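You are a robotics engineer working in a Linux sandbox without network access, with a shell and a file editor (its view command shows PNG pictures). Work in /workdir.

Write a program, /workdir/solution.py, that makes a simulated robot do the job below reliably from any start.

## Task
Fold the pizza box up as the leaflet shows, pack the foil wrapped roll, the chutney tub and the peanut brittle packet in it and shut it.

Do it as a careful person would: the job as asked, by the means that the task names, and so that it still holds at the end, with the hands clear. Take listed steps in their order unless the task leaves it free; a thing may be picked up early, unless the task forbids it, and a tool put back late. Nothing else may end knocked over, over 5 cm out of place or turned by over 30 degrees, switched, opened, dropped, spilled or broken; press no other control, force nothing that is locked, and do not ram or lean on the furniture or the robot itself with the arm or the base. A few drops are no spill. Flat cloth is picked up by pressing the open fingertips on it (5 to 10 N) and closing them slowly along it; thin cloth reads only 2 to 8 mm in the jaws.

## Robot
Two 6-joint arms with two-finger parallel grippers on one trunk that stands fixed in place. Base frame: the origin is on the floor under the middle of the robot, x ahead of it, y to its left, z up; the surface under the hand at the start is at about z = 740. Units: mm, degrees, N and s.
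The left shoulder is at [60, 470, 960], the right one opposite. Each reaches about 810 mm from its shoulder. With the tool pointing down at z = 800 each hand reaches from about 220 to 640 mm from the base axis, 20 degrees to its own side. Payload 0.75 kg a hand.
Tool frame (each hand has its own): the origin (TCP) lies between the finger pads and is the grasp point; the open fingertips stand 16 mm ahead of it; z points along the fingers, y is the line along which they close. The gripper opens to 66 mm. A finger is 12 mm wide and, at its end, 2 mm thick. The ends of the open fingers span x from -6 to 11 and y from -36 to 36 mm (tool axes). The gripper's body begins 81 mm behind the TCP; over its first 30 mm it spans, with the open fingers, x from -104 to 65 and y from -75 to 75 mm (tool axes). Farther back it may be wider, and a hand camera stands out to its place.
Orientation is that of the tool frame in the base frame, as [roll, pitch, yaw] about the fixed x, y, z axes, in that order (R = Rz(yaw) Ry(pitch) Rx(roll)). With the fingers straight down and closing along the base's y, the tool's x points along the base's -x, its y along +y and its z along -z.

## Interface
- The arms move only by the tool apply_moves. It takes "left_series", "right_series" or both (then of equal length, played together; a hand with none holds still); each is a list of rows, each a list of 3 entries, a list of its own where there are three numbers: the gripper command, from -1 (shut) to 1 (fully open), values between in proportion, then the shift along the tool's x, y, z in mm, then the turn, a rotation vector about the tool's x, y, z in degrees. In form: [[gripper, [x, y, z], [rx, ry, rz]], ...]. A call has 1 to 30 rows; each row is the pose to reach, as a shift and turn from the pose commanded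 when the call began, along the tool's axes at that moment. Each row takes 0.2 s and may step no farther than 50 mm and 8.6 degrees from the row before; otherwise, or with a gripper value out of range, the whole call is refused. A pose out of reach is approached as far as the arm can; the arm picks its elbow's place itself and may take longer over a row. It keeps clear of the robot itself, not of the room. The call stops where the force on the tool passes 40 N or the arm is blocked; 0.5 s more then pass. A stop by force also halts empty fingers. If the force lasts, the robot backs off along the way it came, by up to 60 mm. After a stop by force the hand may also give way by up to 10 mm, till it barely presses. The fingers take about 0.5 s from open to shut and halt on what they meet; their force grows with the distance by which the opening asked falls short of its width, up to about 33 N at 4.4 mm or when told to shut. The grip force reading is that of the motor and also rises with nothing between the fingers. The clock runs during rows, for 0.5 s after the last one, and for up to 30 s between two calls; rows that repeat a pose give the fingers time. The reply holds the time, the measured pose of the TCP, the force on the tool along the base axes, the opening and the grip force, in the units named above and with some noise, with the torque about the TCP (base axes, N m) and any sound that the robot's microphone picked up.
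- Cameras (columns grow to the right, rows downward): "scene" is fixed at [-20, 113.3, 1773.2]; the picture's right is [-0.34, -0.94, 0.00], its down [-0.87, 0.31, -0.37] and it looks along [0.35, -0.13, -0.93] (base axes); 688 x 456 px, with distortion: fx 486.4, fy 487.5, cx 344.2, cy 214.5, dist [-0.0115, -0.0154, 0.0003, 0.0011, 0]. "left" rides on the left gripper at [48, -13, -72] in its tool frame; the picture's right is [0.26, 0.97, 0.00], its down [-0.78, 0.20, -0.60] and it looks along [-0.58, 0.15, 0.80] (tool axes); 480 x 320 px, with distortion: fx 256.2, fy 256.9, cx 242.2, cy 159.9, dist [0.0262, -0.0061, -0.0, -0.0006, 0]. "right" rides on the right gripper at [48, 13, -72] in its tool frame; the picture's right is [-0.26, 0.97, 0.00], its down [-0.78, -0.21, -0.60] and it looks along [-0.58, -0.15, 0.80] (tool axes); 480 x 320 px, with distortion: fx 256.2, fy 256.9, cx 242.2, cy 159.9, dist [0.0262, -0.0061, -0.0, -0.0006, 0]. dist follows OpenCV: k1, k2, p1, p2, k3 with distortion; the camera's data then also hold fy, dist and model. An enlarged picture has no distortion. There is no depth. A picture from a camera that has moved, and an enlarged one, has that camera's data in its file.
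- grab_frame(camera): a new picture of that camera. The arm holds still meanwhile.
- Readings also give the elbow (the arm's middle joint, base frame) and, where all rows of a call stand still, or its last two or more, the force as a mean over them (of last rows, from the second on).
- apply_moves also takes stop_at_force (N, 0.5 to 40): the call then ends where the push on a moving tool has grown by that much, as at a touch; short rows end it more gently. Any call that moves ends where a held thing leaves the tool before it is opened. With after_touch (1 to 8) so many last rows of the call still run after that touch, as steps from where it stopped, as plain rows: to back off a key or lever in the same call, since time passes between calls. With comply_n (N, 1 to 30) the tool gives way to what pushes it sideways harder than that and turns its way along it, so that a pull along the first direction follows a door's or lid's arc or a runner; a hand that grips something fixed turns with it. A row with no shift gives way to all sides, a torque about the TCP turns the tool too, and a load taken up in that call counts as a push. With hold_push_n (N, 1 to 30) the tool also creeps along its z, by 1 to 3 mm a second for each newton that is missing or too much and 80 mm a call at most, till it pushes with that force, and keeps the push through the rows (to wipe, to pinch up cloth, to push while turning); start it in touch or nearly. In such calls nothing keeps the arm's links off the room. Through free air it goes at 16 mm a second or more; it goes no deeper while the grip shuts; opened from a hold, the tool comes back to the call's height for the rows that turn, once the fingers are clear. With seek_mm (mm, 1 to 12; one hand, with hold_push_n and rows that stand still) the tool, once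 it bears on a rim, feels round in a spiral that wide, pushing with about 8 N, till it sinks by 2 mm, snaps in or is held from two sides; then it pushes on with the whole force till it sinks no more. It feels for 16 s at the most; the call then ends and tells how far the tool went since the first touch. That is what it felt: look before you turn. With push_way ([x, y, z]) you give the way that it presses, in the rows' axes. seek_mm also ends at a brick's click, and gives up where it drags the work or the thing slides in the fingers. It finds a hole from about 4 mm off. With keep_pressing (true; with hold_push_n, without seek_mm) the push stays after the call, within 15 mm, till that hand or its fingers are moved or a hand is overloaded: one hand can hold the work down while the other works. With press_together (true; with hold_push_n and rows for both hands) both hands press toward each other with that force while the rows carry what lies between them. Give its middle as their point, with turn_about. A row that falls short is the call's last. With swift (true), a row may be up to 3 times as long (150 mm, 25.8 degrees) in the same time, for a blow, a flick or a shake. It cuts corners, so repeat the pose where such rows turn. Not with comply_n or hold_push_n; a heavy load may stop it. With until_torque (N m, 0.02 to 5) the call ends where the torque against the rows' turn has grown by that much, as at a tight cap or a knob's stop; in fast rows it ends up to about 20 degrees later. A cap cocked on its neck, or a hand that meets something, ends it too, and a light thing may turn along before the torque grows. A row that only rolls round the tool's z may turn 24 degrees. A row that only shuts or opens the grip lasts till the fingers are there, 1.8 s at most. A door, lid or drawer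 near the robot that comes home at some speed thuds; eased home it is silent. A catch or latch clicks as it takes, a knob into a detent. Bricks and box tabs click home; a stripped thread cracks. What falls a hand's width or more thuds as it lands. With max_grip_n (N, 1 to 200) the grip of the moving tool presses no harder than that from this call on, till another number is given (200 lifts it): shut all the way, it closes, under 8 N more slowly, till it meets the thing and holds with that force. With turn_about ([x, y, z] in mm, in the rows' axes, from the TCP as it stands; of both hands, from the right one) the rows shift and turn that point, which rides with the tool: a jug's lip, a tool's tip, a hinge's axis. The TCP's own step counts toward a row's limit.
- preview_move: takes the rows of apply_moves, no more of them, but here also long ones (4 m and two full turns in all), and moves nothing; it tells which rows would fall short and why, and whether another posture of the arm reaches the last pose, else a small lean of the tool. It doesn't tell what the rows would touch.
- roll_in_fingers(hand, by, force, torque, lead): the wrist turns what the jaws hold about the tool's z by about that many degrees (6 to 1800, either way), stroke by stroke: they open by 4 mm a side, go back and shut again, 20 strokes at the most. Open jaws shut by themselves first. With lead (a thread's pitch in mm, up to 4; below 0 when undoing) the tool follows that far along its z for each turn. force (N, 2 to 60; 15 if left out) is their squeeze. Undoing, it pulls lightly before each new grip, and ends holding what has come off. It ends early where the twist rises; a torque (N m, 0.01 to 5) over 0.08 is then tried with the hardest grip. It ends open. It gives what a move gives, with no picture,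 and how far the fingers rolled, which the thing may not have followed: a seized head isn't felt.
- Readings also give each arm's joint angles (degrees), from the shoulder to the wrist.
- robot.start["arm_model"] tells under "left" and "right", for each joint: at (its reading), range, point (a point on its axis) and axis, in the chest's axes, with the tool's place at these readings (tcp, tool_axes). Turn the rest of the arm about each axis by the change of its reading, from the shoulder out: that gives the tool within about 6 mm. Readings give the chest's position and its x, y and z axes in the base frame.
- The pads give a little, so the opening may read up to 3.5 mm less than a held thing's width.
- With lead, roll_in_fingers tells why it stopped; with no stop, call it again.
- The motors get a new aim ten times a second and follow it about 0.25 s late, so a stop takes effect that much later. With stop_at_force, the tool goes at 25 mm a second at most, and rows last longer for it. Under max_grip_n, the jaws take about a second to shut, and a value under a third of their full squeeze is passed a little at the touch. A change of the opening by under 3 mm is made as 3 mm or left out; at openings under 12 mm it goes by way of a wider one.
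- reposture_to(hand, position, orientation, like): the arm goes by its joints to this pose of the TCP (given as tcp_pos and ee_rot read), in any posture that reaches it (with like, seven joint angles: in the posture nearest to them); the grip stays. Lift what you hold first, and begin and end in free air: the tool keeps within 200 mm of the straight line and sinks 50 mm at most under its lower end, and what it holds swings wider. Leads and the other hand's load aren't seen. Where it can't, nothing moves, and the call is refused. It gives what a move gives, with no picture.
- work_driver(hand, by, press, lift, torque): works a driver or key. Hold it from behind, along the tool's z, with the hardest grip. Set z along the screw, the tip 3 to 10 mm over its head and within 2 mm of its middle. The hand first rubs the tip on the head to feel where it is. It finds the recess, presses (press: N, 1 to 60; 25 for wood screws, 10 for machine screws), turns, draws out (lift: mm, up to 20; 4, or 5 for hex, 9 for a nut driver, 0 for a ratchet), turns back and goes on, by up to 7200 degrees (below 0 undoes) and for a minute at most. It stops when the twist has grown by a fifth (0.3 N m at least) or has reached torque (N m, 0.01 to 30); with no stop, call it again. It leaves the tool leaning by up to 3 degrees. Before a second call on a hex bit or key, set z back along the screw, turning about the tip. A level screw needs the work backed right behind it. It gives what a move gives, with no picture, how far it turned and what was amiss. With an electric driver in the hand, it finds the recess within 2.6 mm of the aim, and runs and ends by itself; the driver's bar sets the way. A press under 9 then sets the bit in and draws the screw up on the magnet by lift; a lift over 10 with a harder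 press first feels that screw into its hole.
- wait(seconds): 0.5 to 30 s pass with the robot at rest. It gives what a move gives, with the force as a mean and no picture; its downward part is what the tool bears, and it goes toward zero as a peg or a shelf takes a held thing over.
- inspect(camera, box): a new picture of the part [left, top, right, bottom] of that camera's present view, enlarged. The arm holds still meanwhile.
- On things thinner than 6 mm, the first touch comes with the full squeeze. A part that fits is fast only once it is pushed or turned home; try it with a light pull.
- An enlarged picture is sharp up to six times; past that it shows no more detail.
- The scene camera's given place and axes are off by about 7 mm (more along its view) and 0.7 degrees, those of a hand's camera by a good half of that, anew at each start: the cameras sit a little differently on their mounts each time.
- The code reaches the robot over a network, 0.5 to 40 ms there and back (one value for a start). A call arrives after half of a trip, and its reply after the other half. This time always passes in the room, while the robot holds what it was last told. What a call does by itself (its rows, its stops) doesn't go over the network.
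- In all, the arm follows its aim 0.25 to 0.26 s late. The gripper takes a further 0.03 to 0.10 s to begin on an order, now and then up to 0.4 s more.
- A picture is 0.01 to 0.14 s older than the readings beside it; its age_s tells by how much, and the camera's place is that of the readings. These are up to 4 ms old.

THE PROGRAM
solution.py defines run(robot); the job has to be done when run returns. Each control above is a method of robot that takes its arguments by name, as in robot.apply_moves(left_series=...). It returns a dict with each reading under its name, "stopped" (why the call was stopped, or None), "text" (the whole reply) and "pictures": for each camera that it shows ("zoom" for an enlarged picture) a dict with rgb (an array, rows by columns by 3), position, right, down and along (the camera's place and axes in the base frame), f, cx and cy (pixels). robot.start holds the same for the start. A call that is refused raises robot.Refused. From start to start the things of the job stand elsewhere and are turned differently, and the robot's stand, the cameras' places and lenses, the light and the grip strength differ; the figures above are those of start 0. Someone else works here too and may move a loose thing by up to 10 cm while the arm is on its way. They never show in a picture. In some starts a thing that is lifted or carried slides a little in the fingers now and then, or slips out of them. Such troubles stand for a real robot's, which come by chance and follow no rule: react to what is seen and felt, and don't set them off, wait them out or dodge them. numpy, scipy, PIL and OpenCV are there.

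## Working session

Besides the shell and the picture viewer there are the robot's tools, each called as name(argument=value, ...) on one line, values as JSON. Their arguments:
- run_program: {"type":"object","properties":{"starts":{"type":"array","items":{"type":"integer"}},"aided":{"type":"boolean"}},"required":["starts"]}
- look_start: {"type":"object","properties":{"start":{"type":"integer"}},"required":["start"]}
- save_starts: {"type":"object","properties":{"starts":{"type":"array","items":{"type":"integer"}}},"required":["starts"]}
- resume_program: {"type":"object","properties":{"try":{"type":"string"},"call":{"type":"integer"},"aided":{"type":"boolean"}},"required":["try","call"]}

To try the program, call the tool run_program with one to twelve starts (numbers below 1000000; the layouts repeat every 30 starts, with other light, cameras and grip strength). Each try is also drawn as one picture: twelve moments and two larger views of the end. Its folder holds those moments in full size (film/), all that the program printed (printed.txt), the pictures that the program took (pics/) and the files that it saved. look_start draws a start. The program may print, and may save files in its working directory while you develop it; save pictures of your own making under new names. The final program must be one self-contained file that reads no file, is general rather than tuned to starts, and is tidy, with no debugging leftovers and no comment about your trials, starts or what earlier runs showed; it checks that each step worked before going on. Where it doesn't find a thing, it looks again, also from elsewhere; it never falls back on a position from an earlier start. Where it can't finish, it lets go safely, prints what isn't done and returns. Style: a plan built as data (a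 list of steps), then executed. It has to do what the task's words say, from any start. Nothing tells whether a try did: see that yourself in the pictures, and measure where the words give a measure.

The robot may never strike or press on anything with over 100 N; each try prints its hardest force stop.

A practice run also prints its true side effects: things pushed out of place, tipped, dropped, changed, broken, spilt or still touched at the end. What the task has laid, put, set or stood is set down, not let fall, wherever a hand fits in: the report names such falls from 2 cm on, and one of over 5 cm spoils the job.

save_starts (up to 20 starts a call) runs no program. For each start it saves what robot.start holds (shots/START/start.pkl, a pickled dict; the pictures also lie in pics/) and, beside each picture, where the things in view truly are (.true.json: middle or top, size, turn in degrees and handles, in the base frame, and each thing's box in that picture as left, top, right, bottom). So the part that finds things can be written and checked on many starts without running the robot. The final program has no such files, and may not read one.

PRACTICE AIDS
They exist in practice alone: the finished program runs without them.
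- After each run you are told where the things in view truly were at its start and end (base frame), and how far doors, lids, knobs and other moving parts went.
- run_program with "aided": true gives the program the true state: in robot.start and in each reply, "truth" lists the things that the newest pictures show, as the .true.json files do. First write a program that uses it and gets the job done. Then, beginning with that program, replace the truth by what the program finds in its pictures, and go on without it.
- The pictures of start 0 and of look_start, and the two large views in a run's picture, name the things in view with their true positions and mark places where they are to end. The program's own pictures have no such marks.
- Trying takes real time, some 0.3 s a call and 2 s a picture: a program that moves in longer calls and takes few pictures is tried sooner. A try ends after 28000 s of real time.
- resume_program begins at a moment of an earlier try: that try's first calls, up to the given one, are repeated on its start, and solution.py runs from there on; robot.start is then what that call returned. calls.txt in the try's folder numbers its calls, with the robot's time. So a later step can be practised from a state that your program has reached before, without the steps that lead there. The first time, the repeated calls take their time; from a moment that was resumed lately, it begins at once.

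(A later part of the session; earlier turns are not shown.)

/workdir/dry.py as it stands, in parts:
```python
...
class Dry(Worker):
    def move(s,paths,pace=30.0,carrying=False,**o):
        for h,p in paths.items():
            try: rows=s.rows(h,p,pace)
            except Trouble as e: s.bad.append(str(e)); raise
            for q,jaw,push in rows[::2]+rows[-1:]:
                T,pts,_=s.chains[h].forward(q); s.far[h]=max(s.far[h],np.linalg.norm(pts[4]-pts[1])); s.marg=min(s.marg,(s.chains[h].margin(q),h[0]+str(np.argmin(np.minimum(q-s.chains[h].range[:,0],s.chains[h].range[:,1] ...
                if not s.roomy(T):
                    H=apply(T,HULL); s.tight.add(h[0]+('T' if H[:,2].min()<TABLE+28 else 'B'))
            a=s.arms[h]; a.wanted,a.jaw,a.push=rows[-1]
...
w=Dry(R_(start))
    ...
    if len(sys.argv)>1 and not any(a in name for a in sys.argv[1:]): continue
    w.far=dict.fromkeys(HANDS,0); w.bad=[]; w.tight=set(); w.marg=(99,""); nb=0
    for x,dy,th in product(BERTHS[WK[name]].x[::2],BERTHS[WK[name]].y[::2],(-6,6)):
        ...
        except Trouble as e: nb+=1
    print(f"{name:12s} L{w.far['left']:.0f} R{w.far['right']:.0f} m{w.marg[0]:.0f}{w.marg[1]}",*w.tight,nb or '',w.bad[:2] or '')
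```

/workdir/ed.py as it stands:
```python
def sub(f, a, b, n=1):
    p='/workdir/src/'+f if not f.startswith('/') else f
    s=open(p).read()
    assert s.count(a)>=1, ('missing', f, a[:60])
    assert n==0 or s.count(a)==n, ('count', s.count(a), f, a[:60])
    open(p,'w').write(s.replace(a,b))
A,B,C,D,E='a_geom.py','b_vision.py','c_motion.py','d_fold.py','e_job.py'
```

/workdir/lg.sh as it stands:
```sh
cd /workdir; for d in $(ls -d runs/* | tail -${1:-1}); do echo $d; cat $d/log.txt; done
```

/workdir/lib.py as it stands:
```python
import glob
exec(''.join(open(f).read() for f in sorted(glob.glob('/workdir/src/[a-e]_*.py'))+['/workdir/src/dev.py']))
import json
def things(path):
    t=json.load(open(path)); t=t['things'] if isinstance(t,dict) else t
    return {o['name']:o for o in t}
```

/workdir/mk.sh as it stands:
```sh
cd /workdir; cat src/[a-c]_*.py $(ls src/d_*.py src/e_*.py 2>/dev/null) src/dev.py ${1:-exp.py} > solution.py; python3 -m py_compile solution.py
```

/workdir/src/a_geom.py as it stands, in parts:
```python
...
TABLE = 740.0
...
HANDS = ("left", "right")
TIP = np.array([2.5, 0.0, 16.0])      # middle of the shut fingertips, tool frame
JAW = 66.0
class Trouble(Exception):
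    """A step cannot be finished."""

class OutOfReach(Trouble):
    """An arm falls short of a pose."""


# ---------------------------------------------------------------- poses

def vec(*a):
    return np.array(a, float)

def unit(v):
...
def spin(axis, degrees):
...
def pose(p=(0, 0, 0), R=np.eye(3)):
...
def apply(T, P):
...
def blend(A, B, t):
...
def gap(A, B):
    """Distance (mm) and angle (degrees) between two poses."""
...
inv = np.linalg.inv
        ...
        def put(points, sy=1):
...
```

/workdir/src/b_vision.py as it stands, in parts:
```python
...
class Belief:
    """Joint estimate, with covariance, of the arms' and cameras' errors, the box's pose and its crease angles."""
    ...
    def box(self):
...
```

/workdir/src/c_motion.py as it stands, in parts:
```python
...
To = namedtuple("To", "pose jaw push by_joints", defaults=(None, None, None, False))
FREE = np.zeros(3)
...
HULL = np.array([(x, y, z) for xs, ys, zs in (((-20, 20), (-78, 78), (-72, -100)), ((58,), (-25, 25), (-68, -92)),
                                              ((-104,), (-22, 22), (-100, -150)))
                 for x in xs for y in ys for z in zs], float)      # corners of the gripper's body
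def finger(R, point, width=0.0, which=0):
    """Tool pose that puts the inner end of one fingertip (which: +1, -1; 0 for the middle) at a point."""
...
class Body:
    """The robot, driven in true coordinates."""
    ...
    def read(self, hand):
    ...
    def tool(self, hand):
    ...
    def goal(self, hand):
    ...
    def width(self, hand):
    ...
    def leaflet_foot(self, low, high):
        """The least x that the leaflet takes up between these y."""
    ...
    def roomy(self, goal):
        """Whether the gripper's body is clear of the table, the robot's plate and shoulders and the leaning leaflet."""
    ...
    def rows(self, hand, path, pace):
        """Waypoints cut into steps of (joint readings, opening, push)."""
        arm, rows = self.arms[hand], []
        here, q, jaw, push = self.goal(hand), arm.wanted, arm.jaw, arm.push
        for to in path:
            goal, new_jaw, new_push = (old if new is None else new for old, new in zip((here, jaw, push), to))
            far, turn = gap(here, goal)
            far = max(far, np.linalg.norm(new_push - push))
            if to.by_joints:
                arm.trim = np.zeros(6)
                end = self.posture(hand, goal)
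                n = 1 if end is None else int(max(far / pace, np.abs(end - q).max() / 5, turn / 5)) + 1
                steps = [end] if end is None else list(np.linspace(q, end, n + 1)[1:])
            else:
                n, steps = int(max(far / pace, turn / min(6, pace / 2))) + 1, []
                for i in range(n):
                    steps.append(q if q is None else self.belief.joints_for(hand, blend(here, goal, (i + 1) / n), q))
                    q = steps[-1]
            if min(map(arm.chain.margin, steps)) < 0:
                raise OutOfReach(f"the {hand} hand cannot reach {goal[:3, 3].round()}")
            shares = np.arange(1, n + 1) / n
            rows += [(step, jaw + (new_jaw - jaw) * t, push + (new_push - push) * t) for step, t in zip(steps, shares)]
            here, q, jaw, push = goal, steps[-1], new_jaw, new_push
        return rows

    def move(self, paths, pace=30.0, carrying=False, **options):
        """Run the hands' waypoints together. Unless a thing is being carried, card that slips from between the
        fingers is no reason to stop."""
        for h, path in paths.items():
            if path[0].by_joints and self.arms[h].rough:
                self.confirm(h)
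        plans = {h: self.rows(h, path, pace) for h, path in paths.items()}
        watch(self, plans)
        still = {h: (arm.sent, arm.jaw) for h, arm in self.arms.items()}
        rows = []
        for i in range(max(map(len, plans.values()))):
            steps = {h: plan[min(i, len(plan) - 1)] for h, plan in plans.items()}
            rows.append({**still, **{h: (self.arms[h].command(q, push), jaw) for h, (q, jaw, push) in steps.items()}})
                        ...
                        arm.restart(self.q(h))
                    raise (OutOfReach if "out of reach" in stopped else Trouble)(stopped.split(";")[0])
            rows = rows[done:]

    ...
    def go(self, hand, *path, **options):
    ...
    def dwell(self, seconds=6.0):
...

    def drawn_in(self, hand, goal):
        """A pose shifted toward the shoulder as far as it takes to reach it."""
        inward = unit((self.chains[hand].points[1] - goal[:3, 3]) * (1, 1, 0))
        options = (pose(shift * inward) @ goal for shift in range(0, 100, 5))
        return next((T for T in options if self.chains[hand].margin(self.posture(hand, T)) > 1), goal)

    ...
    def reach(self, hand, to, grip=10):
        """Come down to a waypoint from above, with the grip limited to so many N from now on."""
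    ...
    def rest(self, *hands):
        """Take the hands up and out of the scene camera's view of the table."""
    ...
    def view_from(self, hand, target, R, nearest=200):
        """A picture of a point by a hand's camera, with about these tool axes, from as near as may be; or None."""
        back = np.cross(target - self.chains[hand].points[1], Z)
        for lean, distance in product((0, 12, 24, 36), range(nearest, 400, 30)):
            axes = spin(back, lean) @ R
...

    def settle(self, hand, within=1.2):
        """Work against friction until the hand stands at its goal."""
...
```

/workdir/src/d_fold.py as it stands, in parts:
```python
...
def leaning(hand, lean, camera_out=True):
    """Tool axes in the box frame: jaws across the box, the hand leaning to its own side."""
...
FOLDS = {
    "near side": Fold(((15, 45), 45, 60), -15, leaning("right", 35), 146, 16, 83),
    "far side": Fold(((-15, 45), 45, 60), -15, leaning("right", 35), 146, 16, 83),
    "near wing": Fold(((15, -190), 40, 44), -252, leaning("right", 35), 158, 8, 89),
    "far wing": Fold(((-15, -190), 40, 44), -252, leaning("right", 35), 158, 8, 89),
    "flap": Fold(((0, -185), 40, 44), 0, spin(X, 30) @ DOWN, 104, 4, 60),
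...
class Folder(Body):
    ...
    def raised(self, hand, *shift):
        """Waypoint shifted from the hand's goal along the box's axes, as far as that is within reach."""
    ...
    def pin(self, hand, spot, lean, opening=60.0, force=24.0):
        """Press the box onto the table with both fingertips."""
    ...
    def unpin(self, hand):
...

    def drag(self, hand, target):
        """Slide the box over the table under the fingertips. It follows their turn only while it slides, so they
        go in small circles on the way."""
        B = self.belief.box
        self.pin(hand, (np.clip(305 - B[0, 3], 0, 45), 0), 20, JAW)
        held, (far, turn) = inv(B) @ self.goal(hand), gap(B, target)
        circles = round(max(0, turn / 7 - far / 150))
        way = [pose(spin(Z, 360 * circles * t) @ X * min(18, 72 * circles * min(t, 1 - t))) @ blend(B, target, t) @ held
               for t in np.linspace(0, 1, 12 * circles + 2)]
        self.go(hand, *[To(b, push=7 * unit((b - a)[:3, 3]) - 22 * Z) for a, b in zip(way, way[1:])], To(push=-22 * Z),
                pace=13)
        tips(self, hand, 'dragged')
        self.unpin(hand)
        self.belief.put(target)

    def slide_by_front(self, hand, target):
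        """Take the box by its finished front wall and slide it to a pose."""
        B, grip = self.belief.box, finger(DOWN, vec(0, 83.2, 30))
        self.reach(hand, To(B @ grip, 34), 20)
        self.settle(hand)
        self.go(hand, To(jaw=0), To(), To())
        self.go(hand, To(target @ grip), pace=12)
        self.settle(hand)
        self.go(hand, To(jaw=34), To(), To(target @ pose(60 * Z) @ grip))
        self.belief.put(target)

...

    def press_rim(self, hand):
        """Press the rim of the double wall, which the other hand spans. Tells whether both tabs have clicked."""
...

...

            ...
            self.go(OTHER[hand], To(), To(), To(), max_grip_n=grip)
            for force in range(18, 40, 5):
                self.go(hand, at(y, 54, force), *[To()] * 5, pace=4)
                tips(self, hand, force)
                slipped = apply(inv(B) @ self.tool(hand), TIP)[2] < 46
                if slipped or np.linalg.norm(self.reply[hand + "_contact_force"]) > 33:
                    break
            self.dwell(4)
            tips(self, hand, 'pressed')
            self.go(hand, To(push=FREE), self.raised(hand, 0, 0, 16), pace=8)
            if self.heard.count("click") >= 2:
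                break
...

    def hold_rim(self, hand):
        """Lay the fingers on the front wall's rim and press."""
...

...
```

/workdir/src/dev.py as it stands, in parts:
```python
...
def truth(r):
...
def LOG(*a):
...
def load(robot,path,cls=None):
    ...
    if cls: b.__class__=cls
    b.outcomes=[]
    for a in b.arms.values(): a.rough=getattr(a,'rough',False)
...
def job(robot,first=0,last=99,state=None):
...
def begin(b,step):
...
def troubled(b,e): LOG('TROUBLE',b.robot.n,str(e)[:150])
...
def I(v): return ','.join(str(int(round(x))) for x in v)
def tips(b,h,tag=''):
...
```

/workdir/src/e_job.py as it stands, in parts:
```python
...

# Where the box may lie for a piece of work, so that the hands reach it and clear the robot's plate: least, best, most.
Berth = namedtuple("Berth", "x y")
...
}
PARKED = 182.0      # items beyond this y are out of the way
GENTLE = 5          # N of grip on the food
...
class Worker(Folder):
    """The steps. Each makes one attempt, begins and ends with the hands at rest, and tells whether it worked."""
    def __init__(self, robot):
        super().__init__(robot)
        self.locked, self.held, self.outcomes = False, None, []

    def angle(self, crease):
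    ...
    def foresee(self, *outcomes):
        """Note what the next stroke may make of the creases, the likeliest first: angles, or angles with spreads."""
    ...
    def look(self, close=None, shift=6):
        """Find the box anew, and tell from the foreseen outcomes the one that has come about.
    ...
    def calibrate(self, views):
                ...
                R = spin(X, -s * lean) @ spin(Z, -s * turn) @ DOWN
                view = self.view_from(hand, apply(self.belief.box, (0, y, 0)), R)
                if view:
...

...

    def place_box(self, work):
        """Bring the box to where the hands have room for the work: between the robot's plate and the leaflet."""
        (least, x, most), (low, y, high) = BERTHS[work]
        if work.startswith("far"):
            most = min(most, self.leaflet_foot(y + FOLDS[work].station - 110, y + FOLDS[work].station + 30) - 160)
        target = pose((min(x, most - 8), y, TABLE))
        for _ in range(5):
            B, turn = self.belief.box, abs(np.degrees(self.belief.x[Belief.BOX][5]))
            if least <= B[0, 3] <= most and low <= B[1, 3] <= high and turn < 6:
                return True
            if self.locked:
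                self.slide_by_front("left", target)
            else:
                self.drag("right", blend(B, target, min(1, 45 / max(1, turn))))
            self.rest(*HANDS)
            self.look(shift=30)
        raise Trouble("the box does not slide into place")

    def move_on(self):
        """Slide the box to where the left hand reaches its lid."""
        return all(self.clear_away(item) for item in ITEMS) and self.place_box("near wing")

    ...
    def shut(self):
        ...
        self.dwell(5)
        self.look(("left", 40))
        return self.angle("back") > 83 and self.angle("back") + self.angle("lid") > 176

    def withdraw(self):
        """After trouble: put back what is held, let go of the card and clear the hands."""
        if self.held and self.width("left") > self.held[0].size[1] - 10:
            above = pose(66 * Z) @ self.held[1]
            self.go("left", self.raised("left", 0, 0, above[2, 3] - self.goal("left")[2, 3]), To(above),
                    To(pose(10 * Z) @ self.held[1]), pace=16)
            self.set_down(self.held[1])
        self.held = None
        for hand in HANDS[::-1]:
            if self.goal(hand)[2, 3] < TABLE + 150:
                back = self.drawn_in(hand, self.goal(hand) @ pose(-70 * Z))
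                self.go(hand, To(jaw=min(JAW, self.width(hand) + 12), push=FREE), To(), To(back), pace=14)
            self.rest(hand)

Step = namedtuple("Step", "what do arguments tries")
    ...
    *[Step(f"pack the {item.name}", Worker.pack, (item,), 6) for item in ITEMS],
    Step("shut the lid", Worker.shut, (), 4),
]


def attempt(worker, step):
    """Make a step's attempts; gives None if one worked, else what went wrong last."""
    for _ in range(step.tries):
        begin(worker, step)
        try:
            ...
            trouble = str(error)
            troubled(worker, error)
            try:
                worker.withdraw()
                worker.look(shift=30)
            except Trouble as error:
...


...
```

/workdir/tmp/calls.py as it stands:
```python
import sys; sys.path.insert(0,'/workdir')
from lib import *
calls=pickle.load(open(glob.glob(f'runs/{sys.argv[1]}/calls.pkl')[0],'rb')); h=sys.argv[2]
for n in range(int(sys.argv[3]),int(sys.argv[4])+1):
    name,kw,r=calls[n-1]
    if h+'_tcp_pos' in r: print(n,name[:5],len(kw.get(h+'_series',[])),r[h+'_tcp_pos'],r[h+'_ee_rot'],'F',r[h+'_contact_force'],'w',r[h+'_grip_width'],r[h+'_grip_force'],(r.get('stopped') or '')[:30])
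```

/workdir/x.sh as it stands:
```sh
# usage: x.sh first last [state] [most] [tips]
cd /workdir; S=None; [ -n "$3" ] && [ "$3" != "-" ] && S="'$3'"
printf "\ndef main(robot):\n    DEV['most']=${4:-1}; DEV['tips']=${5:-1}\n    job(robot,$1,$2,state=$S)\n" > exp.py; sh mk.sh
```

View /workdir/runs/080_start6/film.png

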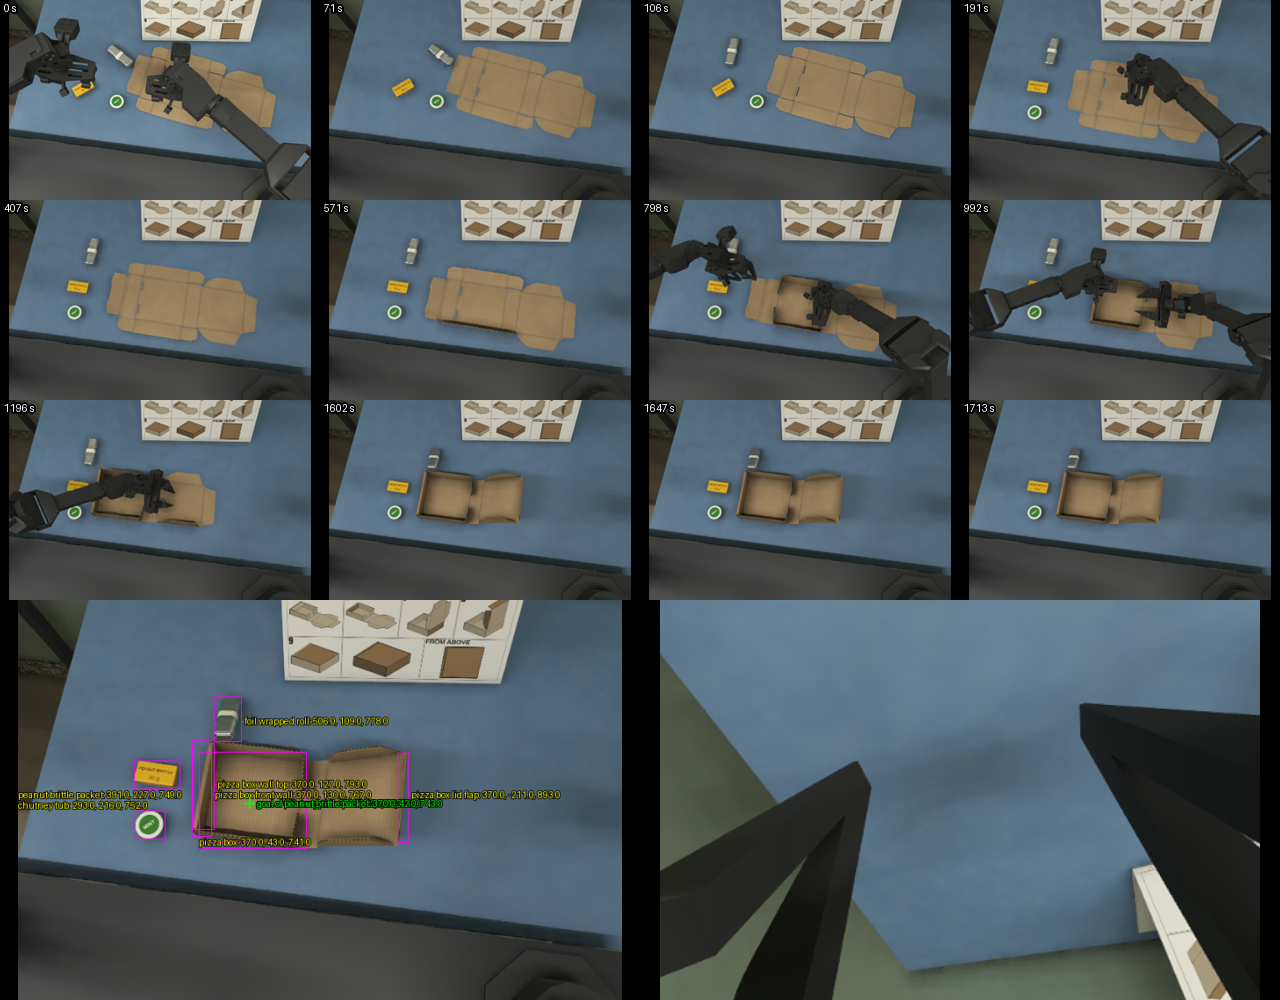

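```bash
cd /workdir && cat > exp.py <<'EOF'
def main(robot):
    DEV['most']=1; DEV['tips']=1
    send=Body.send
    def chunked(s,hands,rows,options):
        if not getattr(s,'held',None): return send(s,hands,rows,options)
        n=send(s,hands,rows[:3],options); o=truth(s.reply).get(s.held[0].name); T=s.read('left')
        LOG('  c',s.robot.n,I(T[:3,3]),o and (I(o['centre']-T[:3,3]),o['yaw'],o['tilt']),s.width('left'),s.reply['left_grip_force'],I(s.reply['left_contact_force']))
        return n
    Body.send=chunked
    job(robot,20,22,state='080_start6/s20')
EOF
sh mk.sh
```

```text
(no output)
```

resume_program(try="080_start6", call=704, aided=true)

```text
start 6: the program ran to its end; ended at 1584 s after 21 calls; force stops 0; side effects: foil wrapped roll was let fall 5 cm into its place; picture: runs/081_start6/film.png
truly, at the start (base frame, mm): pizza box middle [445.0, -153.0, 741.0], turned 171.0 degrees; foil wrapped roll middle [532.0, 95.0, 752.0], turned 56.0 degrees; pizza box inside top [445.0, -154.0, 743.0], turned 171.0 degrees; chutney tub middle [352.0, 74.0, 752.0], turned -47.0 degrees; peanut brittle packet middle [390.0, 207.0, 749.0], turned -50.0 degrees; pizza box right side middle [339.0, -137.0, 741.0], turned to -0.0 degrees (shut 90.0, open 0.0); pizza box right front ear middle [356.0, -25.0, 741.0], turned to -0.0 degrees (shut 90.0, open 0.0); pizza box right back ear middle [322.0, -247.0, 741.0], turned to 0.0 degrees (shut 90.0, open 0.0); pizza box front wall middle [462.0, -42.0, 741.0], turned to -0.0 degrees (shut 90.0, open 0.0); pizza box back wall middle [428.0, -264.0, 741.0], turned to -0.0 degrees (shut 90.0, open 0.0); pizza box wall top middle [466.0, -13.0, 741.0], turned to -0.0 degrees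 (shut 90.0, open 0.0); pizza box inner wall middle [471.0, 15.0, 741.0], turned to -0.0 degrees (shut 90.0, open 0.0); pizza box left side middle [551.0, -169.0, 741.0], turned to -0.0 degrees (shut 90.0, open 0.0); pizza box right lid wing middle [316.0, -358.0, 741.0], turned to 0.0 degrees (shut 90.0, open 0.0); pizza box left front ear middle [568.0, -58.0, 741.0], turned to -0.0 degrees (shut 90.0, open 0.0); pizza box left back ear middle [534.0, -279.0, 741.0], turned to 0.0 degrees (shut 90.0, open 0.0)
truly, at the end (base frame, mm): pizza box middle [369.0, 43.0, 741.0], turned 180.0 degrees; foil wrapped roll middle [501.0, 169.0, 758.0], turned -11.0 degrees; pizza box inside top [369.0, 41.0, 743.0], turned 180.0 degrees; chutney tub middle [293.0, 216.0, 752.0], turned -47.0 degrees; peanut brittle packet middle [391.0, 227.0, 749.0], turned -91.0 degrees; pizza box lid flap middle [368.0, -203.0, 902.0], turned to 56.7 degrees (shut 90.0, open 0.0); pizza box wall top middle [370.0, 126.0, 793.0], turned to 76.2 degrees (shut 90.0, open 0.0); pizza box right front ear middle [317.0, 127.0, 768.0], turned to 89.6 degrees (shut 90.0, open 0.0); pizza box front wall middle [370.0, 130.0, 767.0], turned to 89.6 degrees (shut 90.0, open 0.0)
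truly, parts that move: pizza box right side turns from 90 (shut) to 0 (open) degrees: -0 at the start, -0 to 140.4 on the way, 88.8 at the end; pizza box right front ear turns from 90 (shut) to 0 (open) degrees: -0 at the start, -12 to 142.9 on the way, 89.6 at the end; pizza box right back ear turns from 90 (shut) to 0 (open) degrees: 0 at the start, -12 to 147.2 on the way, 86 at the end; pizza box front wall turns from 90 (shut) to 0 (open) degrees: -0 at the start, -0.2 to 90.6 on the way, 89.6 at the end; pizza box back wall turns from 90 (shut) to 0 (open) degrees: -0 at the start, -1.1 to 82.9 on the way, 36.6 at the end; pizza box wall top turns from 90 (shut) to 0 (open) degrees: -0 at the start, -0.8 to 87.7 on the way, 76.2 at the end; pizza box inner wall turns from 90 (shut) to 0 (open) degrees: -0 at the start, -0 to 143.2 on the way, 102.7 at the end; pizza box left side turns from 90 (shut) to 0 (open) degrees: -0 at the start, -0 to 140.7 on the way, 88.5 at the end
```

```bash
cd /workdir && cat runs/081_start6/log.txt | cut -c1-150; cat runs/081_start6/printed.txt | tail -3; for r in 080_start0 080_start7 080_start11 074_start15 073_start21; do grep -hE "took|down l" runs/$r/log.txt | cut -c1-70 | tail -6; done
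```

```text
== 20.1 pack the foil wrapped roll (call 704, 0s)
709 spot f 533,203 d3,3,0 true 535,207,752
716 took l 164,149,4 163,184,4 e 0,0,-2 w 35.0 4.2 | 369,43,741 0 t0 ns=89 fs=88 front=90 top=76 inner=103 back=37 nfe=90 ffe=90 nbe=86 fbe=84 fw=93 
  c 717 533,208,794 ('2,0,-10', 0.0, 0) 35.0 4.3 2,-2,-7
  c 718 534,207,828 ('2,0,-10', 0.0, 0) 35.0 3.9 2,-2,-7
  c 719 504,171,828 ('2,0,-10', 0.0, 0) 35.0 4.6 17,-12,-5
  c 720 476,136,831 ('3,1,-44', -4.0, 40) 35.8 0.2 12,-10,-5
STOP 721 stopped in row 2 (left hand): the held thing left the tool; the commanded pose is now the measured one
  c 721 459,113,833 ('42,56,-75', -11.0, 90) 9.6 0.1 -3,2,0
TROUBLE 721 stopped in row 2 (left hand): the held thing left the tool
725 look 93 371,42,-1 e2,-1,-1 ns=90 fs=90 front=91/90 top=90/76 inner=90 back=36 lid=6 nfe=90/90 ffe=90 nbe=84 fbe=83 fw=94 nw=92 flap=58/57
== 20.2 pack the foil wrapped roll (call 725, 1584s)
enough
END sim 1583.6 real 16 cpu 1
658 took l 110,143,7 109,178,7 e 0,0,1 w 35.0 4.7 | 381,46,741 0 t0 ba
660 down l -1,-57,8 -1,-22,8 e -1,1,1 w 35.0 4.9 | lid=12 
677 took l -18,205,6 -17,159,6 e -1,0,0 w 46.5 4.7 | 
679 down l 34,47,9 34,0,9 e -2,-1,1 w 46.5 5.0 | 
692 took l -95,258,4 -64,233,4 e -1,1,-2 w 39.7 7.4 | 
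694 down l -56,25,7 -16,25,7 e -1,1,-1 w 39.7 7.0 | 
685 took l 87,149,4 86,183,4 e -2,0,-3 w 34.9 4.7 | back=38 fbe=84 
688 down l 1,-61,12 1,-26,11 e 1,-3,4 w 34.9 4.1 | lid=-0 
703 took l 27,282,7 28,235,7 e 0,0,0 w 47.1 6.5 | 
708 down l 36,46,10 37,-1,10 e 1,-1,3 w 47.1 6.9 | 
725 took l -90,144,8 -87,184,8 e 1,-2,1 w 39.6 7.1 | 
727 down l -15,24,10 -55,24,10 e 0,0,2 w 39.6 6.7 | 
798 took l 175,152,2 175,187,2 e -2,2,-4 w 34.7 7.0 | back=39 nbe=84 f
802 down l 2,-60,11 2,-26,10 e 2,-3,3 w 34.7 6.4 | lid=-0 
819 took l 48,183,6 48,137,6 e -2,0,0 w 46.5 6.5 | 
824 down l 34,44,9 34,-2,9 e -2,-3,1 w 46.5 6.4 | 
841 took l 193,239,5 232,239,5 e 1,1,-1 w 39.8 4.0 | 
845 down l -55,24,9 -15,24,8 e 0,0,1 w 39.8 4.1 | 
664 took l 65,130,4 65,165,4 e -2,0,-2 w 35.0 3.6 | 373,58,741 0 t0 ba
669 down l 1,-57,8 1,-22,8 e 1,0,0 w 35.0 3.0 | lid=-0 
684 took l -42,211,5 -42,165,5 e -2,0,-1 w 46.8 6.2 | 
686 down l 36,49,8 36,2,7 e 0,1,0 w 46.8 5.6 | 
703 took l -77,232,4 -110,257,5 e -1,0,-2 w 41.8 7.1 | 
707 down l -12,23,10 -54,23,10 e 2,-1,2 w 41.8 6.3 | 
772 took l 11,130,6 11,169,6 e 1,1,0 w 39.9 3.6 | 372,67,741 0 t0 ns=8
774 down l -15,25,8 -55,25,9 e 0,1,1 w 39.9 3.8 | nw=90 
```

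```bash
cd /workdir
python3 - <<'EOF'
s=open('/workdir/dry.py').read()
s=s.replace("                if not s.roomy(T):","                H=apply(T,HULL); s.over=max(s.over,s.belief.box[0,3]-H[H[:,2]<845,0].min(initial=999))\n                if not s.roomy(T):")
s=s.replace("w.marg=(99,\"\")","w.marg=(99,\"\"); w.over=0").replace("{w.marg[1]}\"","{w.marg[1]} over{w.over:.0f}\"")
open('/workdir/dry.py','w').write(s)
EOF
python3 dry.py | cut -c1-50; python3 tmp/body.py | grep -A1 080_ | cut -c1-200; grep -B4 "TROUBLE 333\|TROUBLE 481" runs/080_start1/log.txt | cut -c1-120
```

```text
lift inner   L578 R0 m4l1 over116 lT  
lift near    L0 R517 m22r1 over188 rB  
lift far     L0 R598 m7r1 over19  
fold near    L540 R409 m12l1 over198 rB lT  
fold far     L515 R552 m14r1 over107 lT  
back ears    L505 R497 m18l1 over170 rB lT  
front ears   L588 R475 m4l1 over170 lB  
bend front   L515 R493 m20r1 over108 rT  
front up     L504 R468 m23l1 over86  
lock         L599 R510 m4l1 over172 rB rT  
slide        L593 R0 m11l1 over0  
lift near w  L0 R448 m32r1 over205 rB  
lift far w   L0 R576 m13r1 over47  
lift flap    L0 R465 m30r1 over92  
fold near w  L587 R363 m2l1 over211 rB lT  
fold far w   L582 R520 m4l1 over108 lT  
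fold flap    L583 R400 m4l1 over97 lT  
lift lid     L502 R543 m13r5 over187 rB  
back up      L502 R449 m26l1 over121  
shut         L524 R473 m27r1 over102  
080_start0 429 left hand out of reach, approached as far as the arm can: row 1 (row 1: the arm can't take that pose from this posture; short by 0.0 mm and 3.0 degree
     [379.3, 141.1, 788.6] [-179.7, 1.8, 179.1] hull minx [318.1 117.5 878.9] wrist [373.  142.2 988.5]
080_start1 332 right hand out of reach, approached as far as the arm can: row 1 (row 1: the arm would meet the robot's body; short by 8.0 mm and 0.0 degrees)
     [249.3, -185.2, 772.0] [-177.9, 24.0, -87.2] hull minx [ 168.8 -210.4  868.8] wrist [ 246.  -266.8  954.6]
080_start1 480 right hand out of reach, approached as far as the arm can: row 6 (row 6: the arm would meet the robot's body; short by 4.0 mm and 0.0 degrees)
     [285.5, 19.2, 813.9] [-153.5, 7.2, -83.1] hull minx [170.3  18.3 870.7] wrist [199.6 -13.8 991.5]
080_start1 519 right hand out of reach, approached as far as the arm can: row 1 (row 1: the arm would meet the robot's body; short by 4.0 mm and 0.0 degrees)
     [290.7, 21.4, 812.9] [-153.5, 7.0, -82.6] hull minx [175.5  19.7 869.6] wrist [205.  -11.7 990.6]
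080_start1 555 right hand out of reach, approached as far as the arm can: row 2 (row 2: the arm would meet the robot's body; short by 4.0 mm and 0.0 degrees)
     [288.4, 21.2, 812.0] [-153.7, 7.6, -82.8] hull minx [173.5  19.3 869.3] wrist [203.5 -13.4 989.7]
080_start1 594 right hand out of reach, approached as far as the arm can: row 2 (row 2: the arm would meet the robot's body; short by 4.0 mm and 1.0 degrees)
     [281.9, 22.0, 811.5] [-153.9, 7.0, -81.8] hull minx [167.2  18.7 869. ] wrist [197.9 -12.2 989.8]
325 swap r 47,-97,13 102,-96,13 e -3,-1,-1 w 54.5 0.4 | fs=74 fbe=80 
327 pinch r 56,-53,13 84,-53,12 e -2,0,-1 w 28.0 0.2 | fs=85 fbe=145 
332 swap r -105,-95,15 -50,-96,15 e 0,0,1 w 55.0 0.1 | ns=72 fs=82 nbe=79 fbe=85 
TEXT 333 ["right hand out of reach, approached as far as the arm can: row 1 (row 1: the arm would meet the robot's body;
TROUBLE 333 right hand out of reach, approached as far as the arm can: row 1 (row 1: the arm would meet the robot's body
--
477 touch r -56,84,56 -56,84,56 e -1,0,0 w 0.0 23.3 | 349,-69,742 -2 t0 top=59 inner=121 
479 18 r -56,84,56 -56,84,56 e -1,1,2 w 0.0 23.8 | 349,-69,742 -2 t1 inner=119 
480 23 r -56,84,56 -56,84,56 e -1,1,2 w 0.0 23.3 | top=65 inner=115 
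TEXT 481 ["right hand out of reach, approached as far as the arm can: row 6 (row 6: the arm would meet the robot's body;
TROUBLE 481 right hand out of reach, approached as far as the arm can: row 6 (row 6: the arm would meet the robot's body
```

```bash
cd /workdir && python3 - <<'EOF'
from ed import *
def between(f,a,b,new):
    s=open('src/'+f).read(); i=s.index(a); j=s.index(b,i); open('src/'+f,'w').write(s[:i]+new+s[j:])
open('ed.py','a').write('''def between(f,a,b,new):
    s=open('/workdir/src/'+f).read(); assert s.count(a)==1,(a,s.count(a)); i=s.index(a); j=s.index(b,i+1); open('/workdir/src/'+f,'w').write(s[:i]+new+s[j:])
''')
between(D,'    def drag(','    def slide_by_front','''    def drag(self, hand, target):
        """Slide the box over the table under the fingertips. It follows their turn only while it slides, so they
        go in small circles on the way."""
        B = self.belief.box
        self.pin(hand, (np.clip(305 - B[0, 3], 0, 45), 0), 20, JAW, 16)
        held, (far, turn) = inv(B) @ self.goal(hand), gap(B, target)
        there = apply(target @ inv(B) @ self.tool(hand), TIP)
        circles = round(max(0, turn / 7 - far / 150))
        way = [pose(spin(Z, 360 * circles * t) @ X * min(18, 72 * circles * min(t, 1 - t))) @ blend(B, target, t) @ held
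               for t in np.linspace(0, 1, 12 * circles + 2)]
        wiping = dict(pace=10, hold_push_n=7, push_way=(-self.goal(hand)[2, :3]).tolist())
        self.go(hand, *[To()] * 4, *map(To, way), To(), **wiping)
        for _ in range(5):
            tips(self, hand, 'dragged')
            miss = (there - apply(self.tool(hand), TIP)) * (1, 1, 0)
            if np.linalg.norm(miss) < 3:
                break
            self.go(hand, To(pose(miss) @ self.goal(hand)), To(), **wiping)
        self.arms[hand].rough = True
        self.unpin(hand)
        self.belief.put(target)

''')
sub(D,'''        self.go(hand, To(target @ grip), pace=12)
        self.settle(hand)
        self.go(hand, To(jaw=34), To(), To(target''','''        self.go(hand, To(target @ grip), To(), pace=12)
        self.go(hand, To(jaw=34), To(), To(), To(target''')
sub(D,'''            for force in range(18, 40, 5):
                self.go(hand, at(y, 54, force), *[To()] * 5, pace=4)
                tips(self, hand, force)
                slipped = apply(inv(B) @ self.tool(hand), TIP)[2] < 46
                if slipped or np.linalg.norm(self.reply[hand + "_contact_force"]) > 33:
                    break
            self.dwell(4)
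            tips(self, hand, 'pressed')
            self.go(hand, To(push=FREE), self.raised(hand, 0, 0, 16), pace=8)
''','''            self.bear_on_rim(hand, at(y, 54).pose)
''')
sub(D,'''    def press_rim(self, hand):''','''    def bear_on_rim(self, hand, goal):
        """Press down harder step by step, as far as the arm may, unless the fingers slip off; then lift them."""
        for force in range(18, 40, 5):
            self.go(hand, To(goal, push=-force * Z), *[To()] * 5, pace=4)
            tips(self, hand, force)
            slipped = apply(self.tool(hand), TIP)[2] < TABLE + 46
            if slipped or np.linalg.norm(self.reply[hand + "_contact_force"]) > 32:
                break
        self.dwell(4)
        tips(self, hand, 'pressed')
        self.go(hand, To(push=FREE), self.raised(hand, 0, 0, 16), pace=8)

    def press_rim(self, hand):''')
sub(D,'''    def hold_rim(self, hand):''','''    def seat_rim(self, hand):
        """Press the finished front wall's rim down with a fingertip over each tab."""
        def at(z):
            return self.belief.box @ finger(leaning(hand, 8), vec(0, 82.5, z))

        self.reach(hand, To(at(66), JAW))
        self.settle(hand)
        self.go(hand, To(at(57)), To(at(56), push=-10 * Z), pace=4)
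        self.bear_on_rim(hand, at(54))
        self.go(hand, self.raised(hand, 0, 0, 50))

    def hold_rim(self, hand):''')
sub(C,"product((0, 12, 24, 36), range","product((0, 12, -12, 24, -24, 36), range")
sub(E,"view = self.view_from(hand, apply(self.belief.box, (0, y, 0)), R)","view = self.view_from(hand, np.maximum(apply(self.belief.box, (0, y, 0)), (330, -400, 0)), R)")
between(E,'# Where the box may lie','PARKED =','''# Where the box may lie for a piece of work, so that the hands reach it and clear the robot's plate: the least, best
# and most x of its middle line at the station worked on, and the same for the y of its floor.
Berth = namedtuple("Berth", "station x y")
BERTHS = {
    "inner": Berth(0, (345, 375, 382), (-88, -77, -62)),
    "near side": Berth(0, (367, 377, 394), (-110, -77, -55)),
    "far side": Berth(-30, (325, 372, 388), (-110, -74, -62)),
    "ears": Berth(0, (352, 366, 380), (-88, -72, -50)),
    "front": Berth(60, (355, 367, 379), (-86, -72, -58)),
    "near wing": Berth(-245, (366, 375, 387), (50, 61, 78)),
    "far wing": Berth(-245, (325, 368, 388), (42, 56, 75)),
    "flap": Berth(-245, (335, 370, 388), (42, 52, 78)),
    "lid": Berth(-220, (360, 371, 388), (32, 42, 55)),
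}
''')
between(E,'    def place_box','    def move_on','''    def place_box(self, work):
        """Bring the box to where the hands have room for the work: between the robot's plate and the leaflet."""
        station, across, along = BERTHS[work]
        (least, x, most), (low, y, high) = np.array([across, along]) + self.leeway[:2, None]
        if work.startswith("far"):
            most = min(most, self.leaflet_foot(y + FOLDS[work].station - 110, y + FOLDS[work].station + 30) - 160)
        target = pose((min(x, most - 7), y, TABLE))
        for _ in range(5):
            B, turn = self.belief.box, abs(np.degrees(self.belief.x[Belief.BOX][5]))
            if least <= apply(B, station * Y)[0] <= most and low <= B[1, 3] <= high and turn < 5:
                return True
            if self.locked:
                self.slide_by_front("left", target)
            else:
                self.drag("right", blend(B, target, min(1, 45 / max(1, turn))))
            self.rest(*HANDS)
            self.look(shift=30)
        raise Trouble("the box does not slide into place")

''')
sub(E,"self.locked, self.held, self.outcomes = False, None, []","self.locked, self.held, self.outcomes, self.leeway = False, None, [], np.zeros(3)")
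sub(A,'''class OutOfReach(Trouble):
    """An arm falls short of a pose."""
''','''class OutOfReach(Trouble):
    """An arm falls short of a pose. `remedy` is the way in which the work had better be shifted."""

    def __init__(self, text, remedy):
        super().__init__(text)
        self.remedy = remedy
''')
sub(C,'''{goal[:3, 3].round()}")''','''{goal[:3, 3].round()}", self.homeward(hand, goal))''')
sub(C,'''                    raise (OutOfReach if "out of reach" in stopped else Trouble)(stopped.split(";")[0])''','''                    if "out of reach" in stopped:
                        raise OutOfReach(stopped.split(";")[0], X if "robot's body" in stopped else FREE)
                    raise Trouble(stopped.split(";")[0])''')
sub(C,'''    def drawn_in(self, hand, goal):
        """A pose shifted toward the shoulder as far as it takes to reach it."""
        inward = unit((self.chains[hand].points[1] - goal[:3, 3]) * (1, 1, 0))
        options = (pose(shift * inward) @ goal for''','''    def homeward(self, hand, goal):
        return unit((self.chains[hand].points[1] - goal[:3, 3]) * (1, 1, 0))

    def drawn_in(self, hand, goal):
        """A pose shifted toward the shoulder as far as it takes to reach it."""
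        options = (pose(shift * self.homeward(hand, goal)) @ goal for''')
sub(E,'''    for _ in range(step.tries):
        begin(worker, step)''','''    worker.leeway = np.zeros(3)
    for _ in range(step.tries):
        begin(worker, step)''')
sub(E,'''            troubled(worker, error)
            try:''','''            troubled(worker, error)
            if isinstance(error, OutOfReach):
                worker.leeway += 10 * error.remedy
            try:''')
sub(E,'''        self.look(("left", 40))
        return self.angle("back") > 83 and self.angle("back") + self.angle("lid") > 176
''','''        self.look(("left", 40))
        return self.is_shut()

    def is_shut(self):
        return self.angle("back") > 83 and self.angle("back") + self.angle("lid") > 176

    def seat_tabs(self):
        """The front wall's tabs ease up in their slots as the box is handled; press them home again."""
        if not self.is_shut() and not self.shut():
            return False
        self.foresee(*[dict(back=(back, 2), lid=(lid, 3)) for back, lid in ((88, 92), (85, 75), (53, 57))])
        self.seat_rim("left")
        self.rest("left")
        self.look(shift=3)
        return self.is_shut()
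''')
sub(E,'''    Step("shut the lid", Worker.shut, (), 4),
''','''    Step("shut the lid", Worker.shut, (), 4),
    Step("press the front wall's tabs home", Worker.seat_tabs, (), 3),
''')
sub('dev.py',"b.outcomes=[]","b.outcomes=[]; b.leeway=np.zeros(3)")
EOF
sh x.sh 24 24 080_start0/s24 2 1
```

```text
(no output)
```

resume_program(try="080_start0", call=736, aided=true)

```text
start 0: the program ran to its end; ended at 1632 s after 12 calls; force stops 2, the hardest at 40 N; side effects: none; picture: runs/082_start0/film.png
truly, at the start (base frame, mm): pizza box middle [356.0, -111.0, 741.0], turned -177.0 degrees; foil wrapped roll middle [491.0, 125.0, 752.0], turned 137.0 degrees; pizza box inside top [356.0, -113.0, 743.0], turned -177.0 degrees; chutney tub middle [352.0, 148.0, 752.0], turned 148.0 degrees; peanut brittle packet middle [301.0, 288.0, 749.0], turned 51.0 degrees; pizza box right side middle [249.0, -117.0, 741.0], turned to -0.0 degrees (shut 90.0, open 0.0); pizza box back wall middle [362.0, -223.0, 741.0], turned to -0.0 degrees (shut 90.0, open 0.0); pizza box right back ear middle [255.0, -228.0, 741.0], turned to 0.0 degrees (shut 90.0, open 0.0); pizza box left side middle [463.0, -105.0, 741.0], turned to -0.0 degrees (shut 90.0, open 0.0); pizza box front wall middle [350.0, 1.0, 741.0], turned to -0.0 degrees (shut 90.0, open 0.0); pizza box inner wall middle [347.0, 58.0, 741.0], turned to -0.0 degrees (shut 90.0, open 0.0); pizza box right front ear middle [243.0, -4.0, 741.0], turned to -0.0 degrees (shut 90.0, open 0.0); pizza box left back ear middle [469.0, -217.0, 741.0], turned to 0.0 degrees (shut 90.0, open 0.0); pizza box wall top middle [349.0, 30.0, 741.0], turned to -0.0 degrees (shut 90.0, open 0.0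); pizza box left front ear middle [457.0, 7.0, 741.0], turned to -0.0 degrees (shut 90.0, open 0.0); pizza box lid middle [367.0, -330.0, 741.0], turned to 0.0 degrees (shut 90.0, open 0.0)
truly, at the end (base frame, mm): pizza box middle [381.0, 47.0, 741.0], turned 180.0 degrees; foil wrapped roll middle [381.0, 8.0, 755.0], turned 179.0 degrees; pizza box inside top [381.0, 45.0, 743.0], turned 180.0 degrees; chutney tub middle [416.0, 71.0, 755.0], turned -167.0 degrees; peanut brittle packet middle [346.0, 69.0, 752.0], turned 90.0 degrees; pizza box wall top middle [381.0, 130.0, 793.0], turned to 80.9 degrees (shut 90.0, open 0.0); pizza box right front ear middle [329.0, 130.0, 767.0], turned to 89.6 degrees (shut 90.0, open 0.0)
truly, parts that move: pizza box right side turns from 90 (shut) to 0 (open) degrees: -0 at the start, -0 to 140.5 on the way, 89.3 at the end; pizza box back wall turns from 90 (shut) to 0 (open) degrees: -0 at the start, -1.2 to 90.5 on the way, 87.6 at the end; pizza box right back ear turns from 90 (shut) to 0 (open) degrees: 0 at the start, -12.2 to 145.2 on the way, 89.8 at the end; pizza box left side turns from 90 (shut) to 0 (open) degrees: -0 at the start, -0 to 141.7 on the way, 89.3 at the end; pizza box front wall turns from 90 (shut) to 0 (open) degrees: -0 at the start, -0.2 to 90.7 on the way, 89.6 at the end; pizza box inner wall turns from 90 (shut) to 0 (open) degrees: -0 at the start, -0 to 144.6 on the way, 99.5 at the end; pizza box right front ear turns from 90 (shut) to 0 (open) degrees: -0 at the start, -12.2 to 145.1 on the way, 89.6 at the end; pizza box left back ear turns from 90 (shut) to 0 (open) degrees: 0 at the start, -14.7 to 144.7 on the way, 89.8 at the end
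```

```bash
cd /workdir && sh lg.sh | cut -c1-170; sh x.sh 5 5 080_start3/s5 2 1
```

```text
runs/082_start0
== 24.1 press the front wall's tabs home (call 736, 0s)
740 18 l 31,82,54 -33,82,54 e -1,0,0 w 63.5 0.1 | 381,47,741 0 t0 ns=89 fs=89 front=90 top=77 inner=104 lid=93 nfe=90 ffe=90 fw=93 nw=89 flap=86 
741 23 l 31,82,54 -33,82,54 e -1,0,0 w 63.5 0.0 | top=79 inner=101 
742 28 l 31,82,54 -33,82,54 e -1,0,0 w 63.5 0.1 | 
743 33 l 31,82,54 -33,82,54 e -1,0,0 w 63.5 0.1 | 
744 pressed l 31,82,54 -33,82,54 e -1,0,0 w 63.5 0.1 | 
748 look 99 94 67 372,42,-0 e-9,-5,-0 ns=90 fs=91 front=90 top=90/81 inner=90 back=87 lid=92 nfe=90/90 ffe=90 nbe=85 fbe=83 fw=95 nw=94 flap=88
DONE call 748
END sim 1632.1 real 16 cpu 1
```

resume_program(try="080_start3", call=66, aided=true)

```text
start 3: the program ran to its end; ended at 170 s after 25 calls; force stops 0; side effects: none; picture: runs/083_start3/film.png
truly, at the start (base frame, mm): pizza box middle [326.0, -250.0, 741.0], turned -177.0 degrees; foil wrapped roll middle [435.0, -7.0, 752.0], turned 173.0 degrees; pizza box inside top [326.0, -251.0, 743.0], turned -177.0 degrees; chutney tub middle [355.0, 228.0, 752.0], turned 129.0 degrees; peanut brittle packet middle [533.0, 137.0, 749.0], turned 122.0 degrees; pizza box front wall middle [321.0, -138.0, 741.0], turned to -0.0 degrees (shut 90.0, open 0.0); pizza box wall top middle [319.0, -109.0, 741.0], turned to -0.0 degrees (shut 90.0, open 0.0); pizza box inner wall middle [318.0, -80.0, 741.0], turned to -0.0 degrees (shut 90.0, open 0.0); pizza box left front ear middle [427.0, -132.0, 741.0], turned to -0.0 degrees (shut 90.0, open 0.0); pizza box right front ear middle [214.0, -143.0, 741.0], turned to -0.0 degrees (shut 90.0, open 0.0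); pizza box left side middle [433.0, -244.0, 741.0], turned to -0.0 degrees (shut 90.0, open 0.0); pizza box right side middle [219.0, -255.0, 741.0], turned to -0.0 degrees (shut 90.0, open 0.0); pizza box back wall middle [332.0, -362.0, 741.0], turned to -0.0 degrees (shut 90.0, open 0.0); pizza box left back ear middle [439.0, -356.0, 741.0], turned to 0.0 degrees (shut 90.0, open 0.0); pizza box lid middle [337.0, -469.0, 741.0], turned to 0.0 degrees (shut 90.0, open 0.0); pizza box left lid wing middle [434.0, -467.0, 741.0], turned to 0.0 degrees (shut 90.0, open 0.0)
truly, at the end (base frame, mm): pizza box middle [384.0, -73.0, 741.0], turned -179.0 degrees; foil wrapped roll middle [454.0, 235.0, 752.0], turned -179.0 degrees; pizza box inside top [384.0, -74.0, 743.0], turned -179.0 degrees; chutney tub middle [355.0, 228.0, 752.0], turned 129.0 degrees; peanut brittle packet middle [567.0, 261.0, 749.0], turned 91.0 degrees; pizza box lid flap middle [390.0, -394.0, 742.0], turned to 0.0 degrees (shut 90.0, open 0.0); pizza box right lid wing middle [291.0, -297.0, 742.0], turned to 0.0 degrees (shut 90.0, open 0.0); pizza box lid middle [388.0, -292.0, 741.0], turned to -0.0 degrees (shut 90.0, open 0.0); pizza box left lid wing middle [485.0, -293.0, 742.0], turned to 0.1 degrees (shut 90.0, open 0.0); pizza box right back ear middle [279.0, -187.0, 742.0], turned to 0.2 degrees (shut 90.0, open 0.0)
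truly, parts that move: pizza box front wall turns from 90 (shut) to 0 (open) degrees: -0 at the start, -0 to -0 on the way, 0 at the end; pizza box wall top turns from 90 (shut) to 0 (open) degrees: -0 at the start, -0 to -0 on the way, 0 at the end; pizza box inner wall turns from 90 (shut) to 0 (open) degrees: -0 at the start, -0 to -0 on the way, 0 at the end; pizza box left front ear turns from 90 (shut) to 0 (open) degrees: -0 at the start, -0 to -0 on the way, 0 at the end; pizza box right front ear turns from 90 (shut) to 0 (open) degrees: -0 at the start, -0 to -0 on the way, 0 at the end; pizza box left side turns from 90 (shut) to 0 (open) degrees: -0 at the start, -0 to 0.2 on the way, 0.2 at the end; pizza box right side turns from 90 (shut) to 0 (open) degrees: -0 at the start, -0 to 0.2 on the way, 0.2 at the end; pizza box back wall turns from 90 (shut) to 0 (open) degrees: -0 at the start, -0 to -0 on the way, 0 at the end
```

```bash
cd /workdir && sh lg.sh | cut -c1-170; python3 tmp/calls.py '083*' right 3 9
```

```text
runs/083_start3
== 5.1 slide the blank into place (call 66, 0s)
69 pin r 30,0,5 -36,-1,5 e -3,0,-1 w 65.9 0.1 | 326,-250,741 3 t0 
70 dragged r 99,164,5 34,167,5 e 1,-7,-1 w 65.7 0.1 | 382,-97,741 2 t0 
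71 dragged r 99,169,5 33,172,5 e 5,-10,-1 w 65.9 0.0 | 382,-93,741 2 t0 
72 dragged r 98,171,5 32,175,5 e 9,-10,-1 w 65.9 0.0 | 382,-91,741 2 t0 
73 dragged r 98,171,5 32,175,5 e 12,-10,-1 w 65.9 0.1 | 
78 look 100 372,-92,1 e-8,-4,-1
82 pin r 30,-1,5 -35,-1,5 e -3,-1,-1 w 65.7 0.0 | 380,-88,741 2 t0 
83 dragged r 38,8,5 -28,10,5 e 2,-6,-1 w 65.7 0.0 | 387,-79,741 1 t0 
84 dragged r 38,10,5 -28,12,5 e 6,-10,-1 w 65.9 0.0 | 387,-78,741 1 t0 
85 dragged r 37,12,5 -29,14,5 e 10,-12,-1 w 65.9 0.1 | 386,-76,741 1 t0 
86 dragged r 36,13,5 -29,15,5 e 12,-12,-1 w 65.9 0.0 | 386,-75,741 1 t0 
91 look 100 376,-77,0 e-8,-4,-1
DONE call 91
END sim 169.5 real 28 cpu 1
3 apply 5 [329.7, -263.3, 761.6] [176.9, -20.2, 90.3] F [-3.6, -1.0, 8.5] w 65.9 0.1 
4 apply 25 [389.4, -85.7, 766.7] [178.7, -22.6, 86.8] F [-7.4, -9.5, 9.0] w 65.7 0.1 
5 apply 2 [388.8, -80.9, 766.8] [178.7, -22.6, 86.5] F [-4.8, -10.5, 10.4] w 65.9 0.0 
6 apply 2 [387.7, -78.5, 766.7] [178.2, -22.8, 86.7] F [8.3, 1.8, 7.8] w 65.9 0.0 
7 apply 2 [387.5, -78.5, 766.8] [177.9, -22.9, 86.7] F [9.8, 2.5, 8.5] w 65.9 0.1 
8 apply 5 [374.9, -66.5, 777.5] [178.3, -23.4, 87.3] F [3.0, 4.1, -6.8] w 65.9 0.0 
9 apply 3 [371.2, -66.7, 857.8] [178.8, -24.2, 87.5] F [-0.7, 0.2, -6.8] w 65.9 0.1 
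```

```bash
cd /workdir && python3 - <<'EOF'
from ed import *
sub(D,"finger(leaning(hand, 8), vec(0, 82.5, z))","finger(leaning(hand, -14), vec(0, 83.5, z))")
EOF
sh x.sh 24 24 080_start0/s24 2 1
```

```text
(no output)
```

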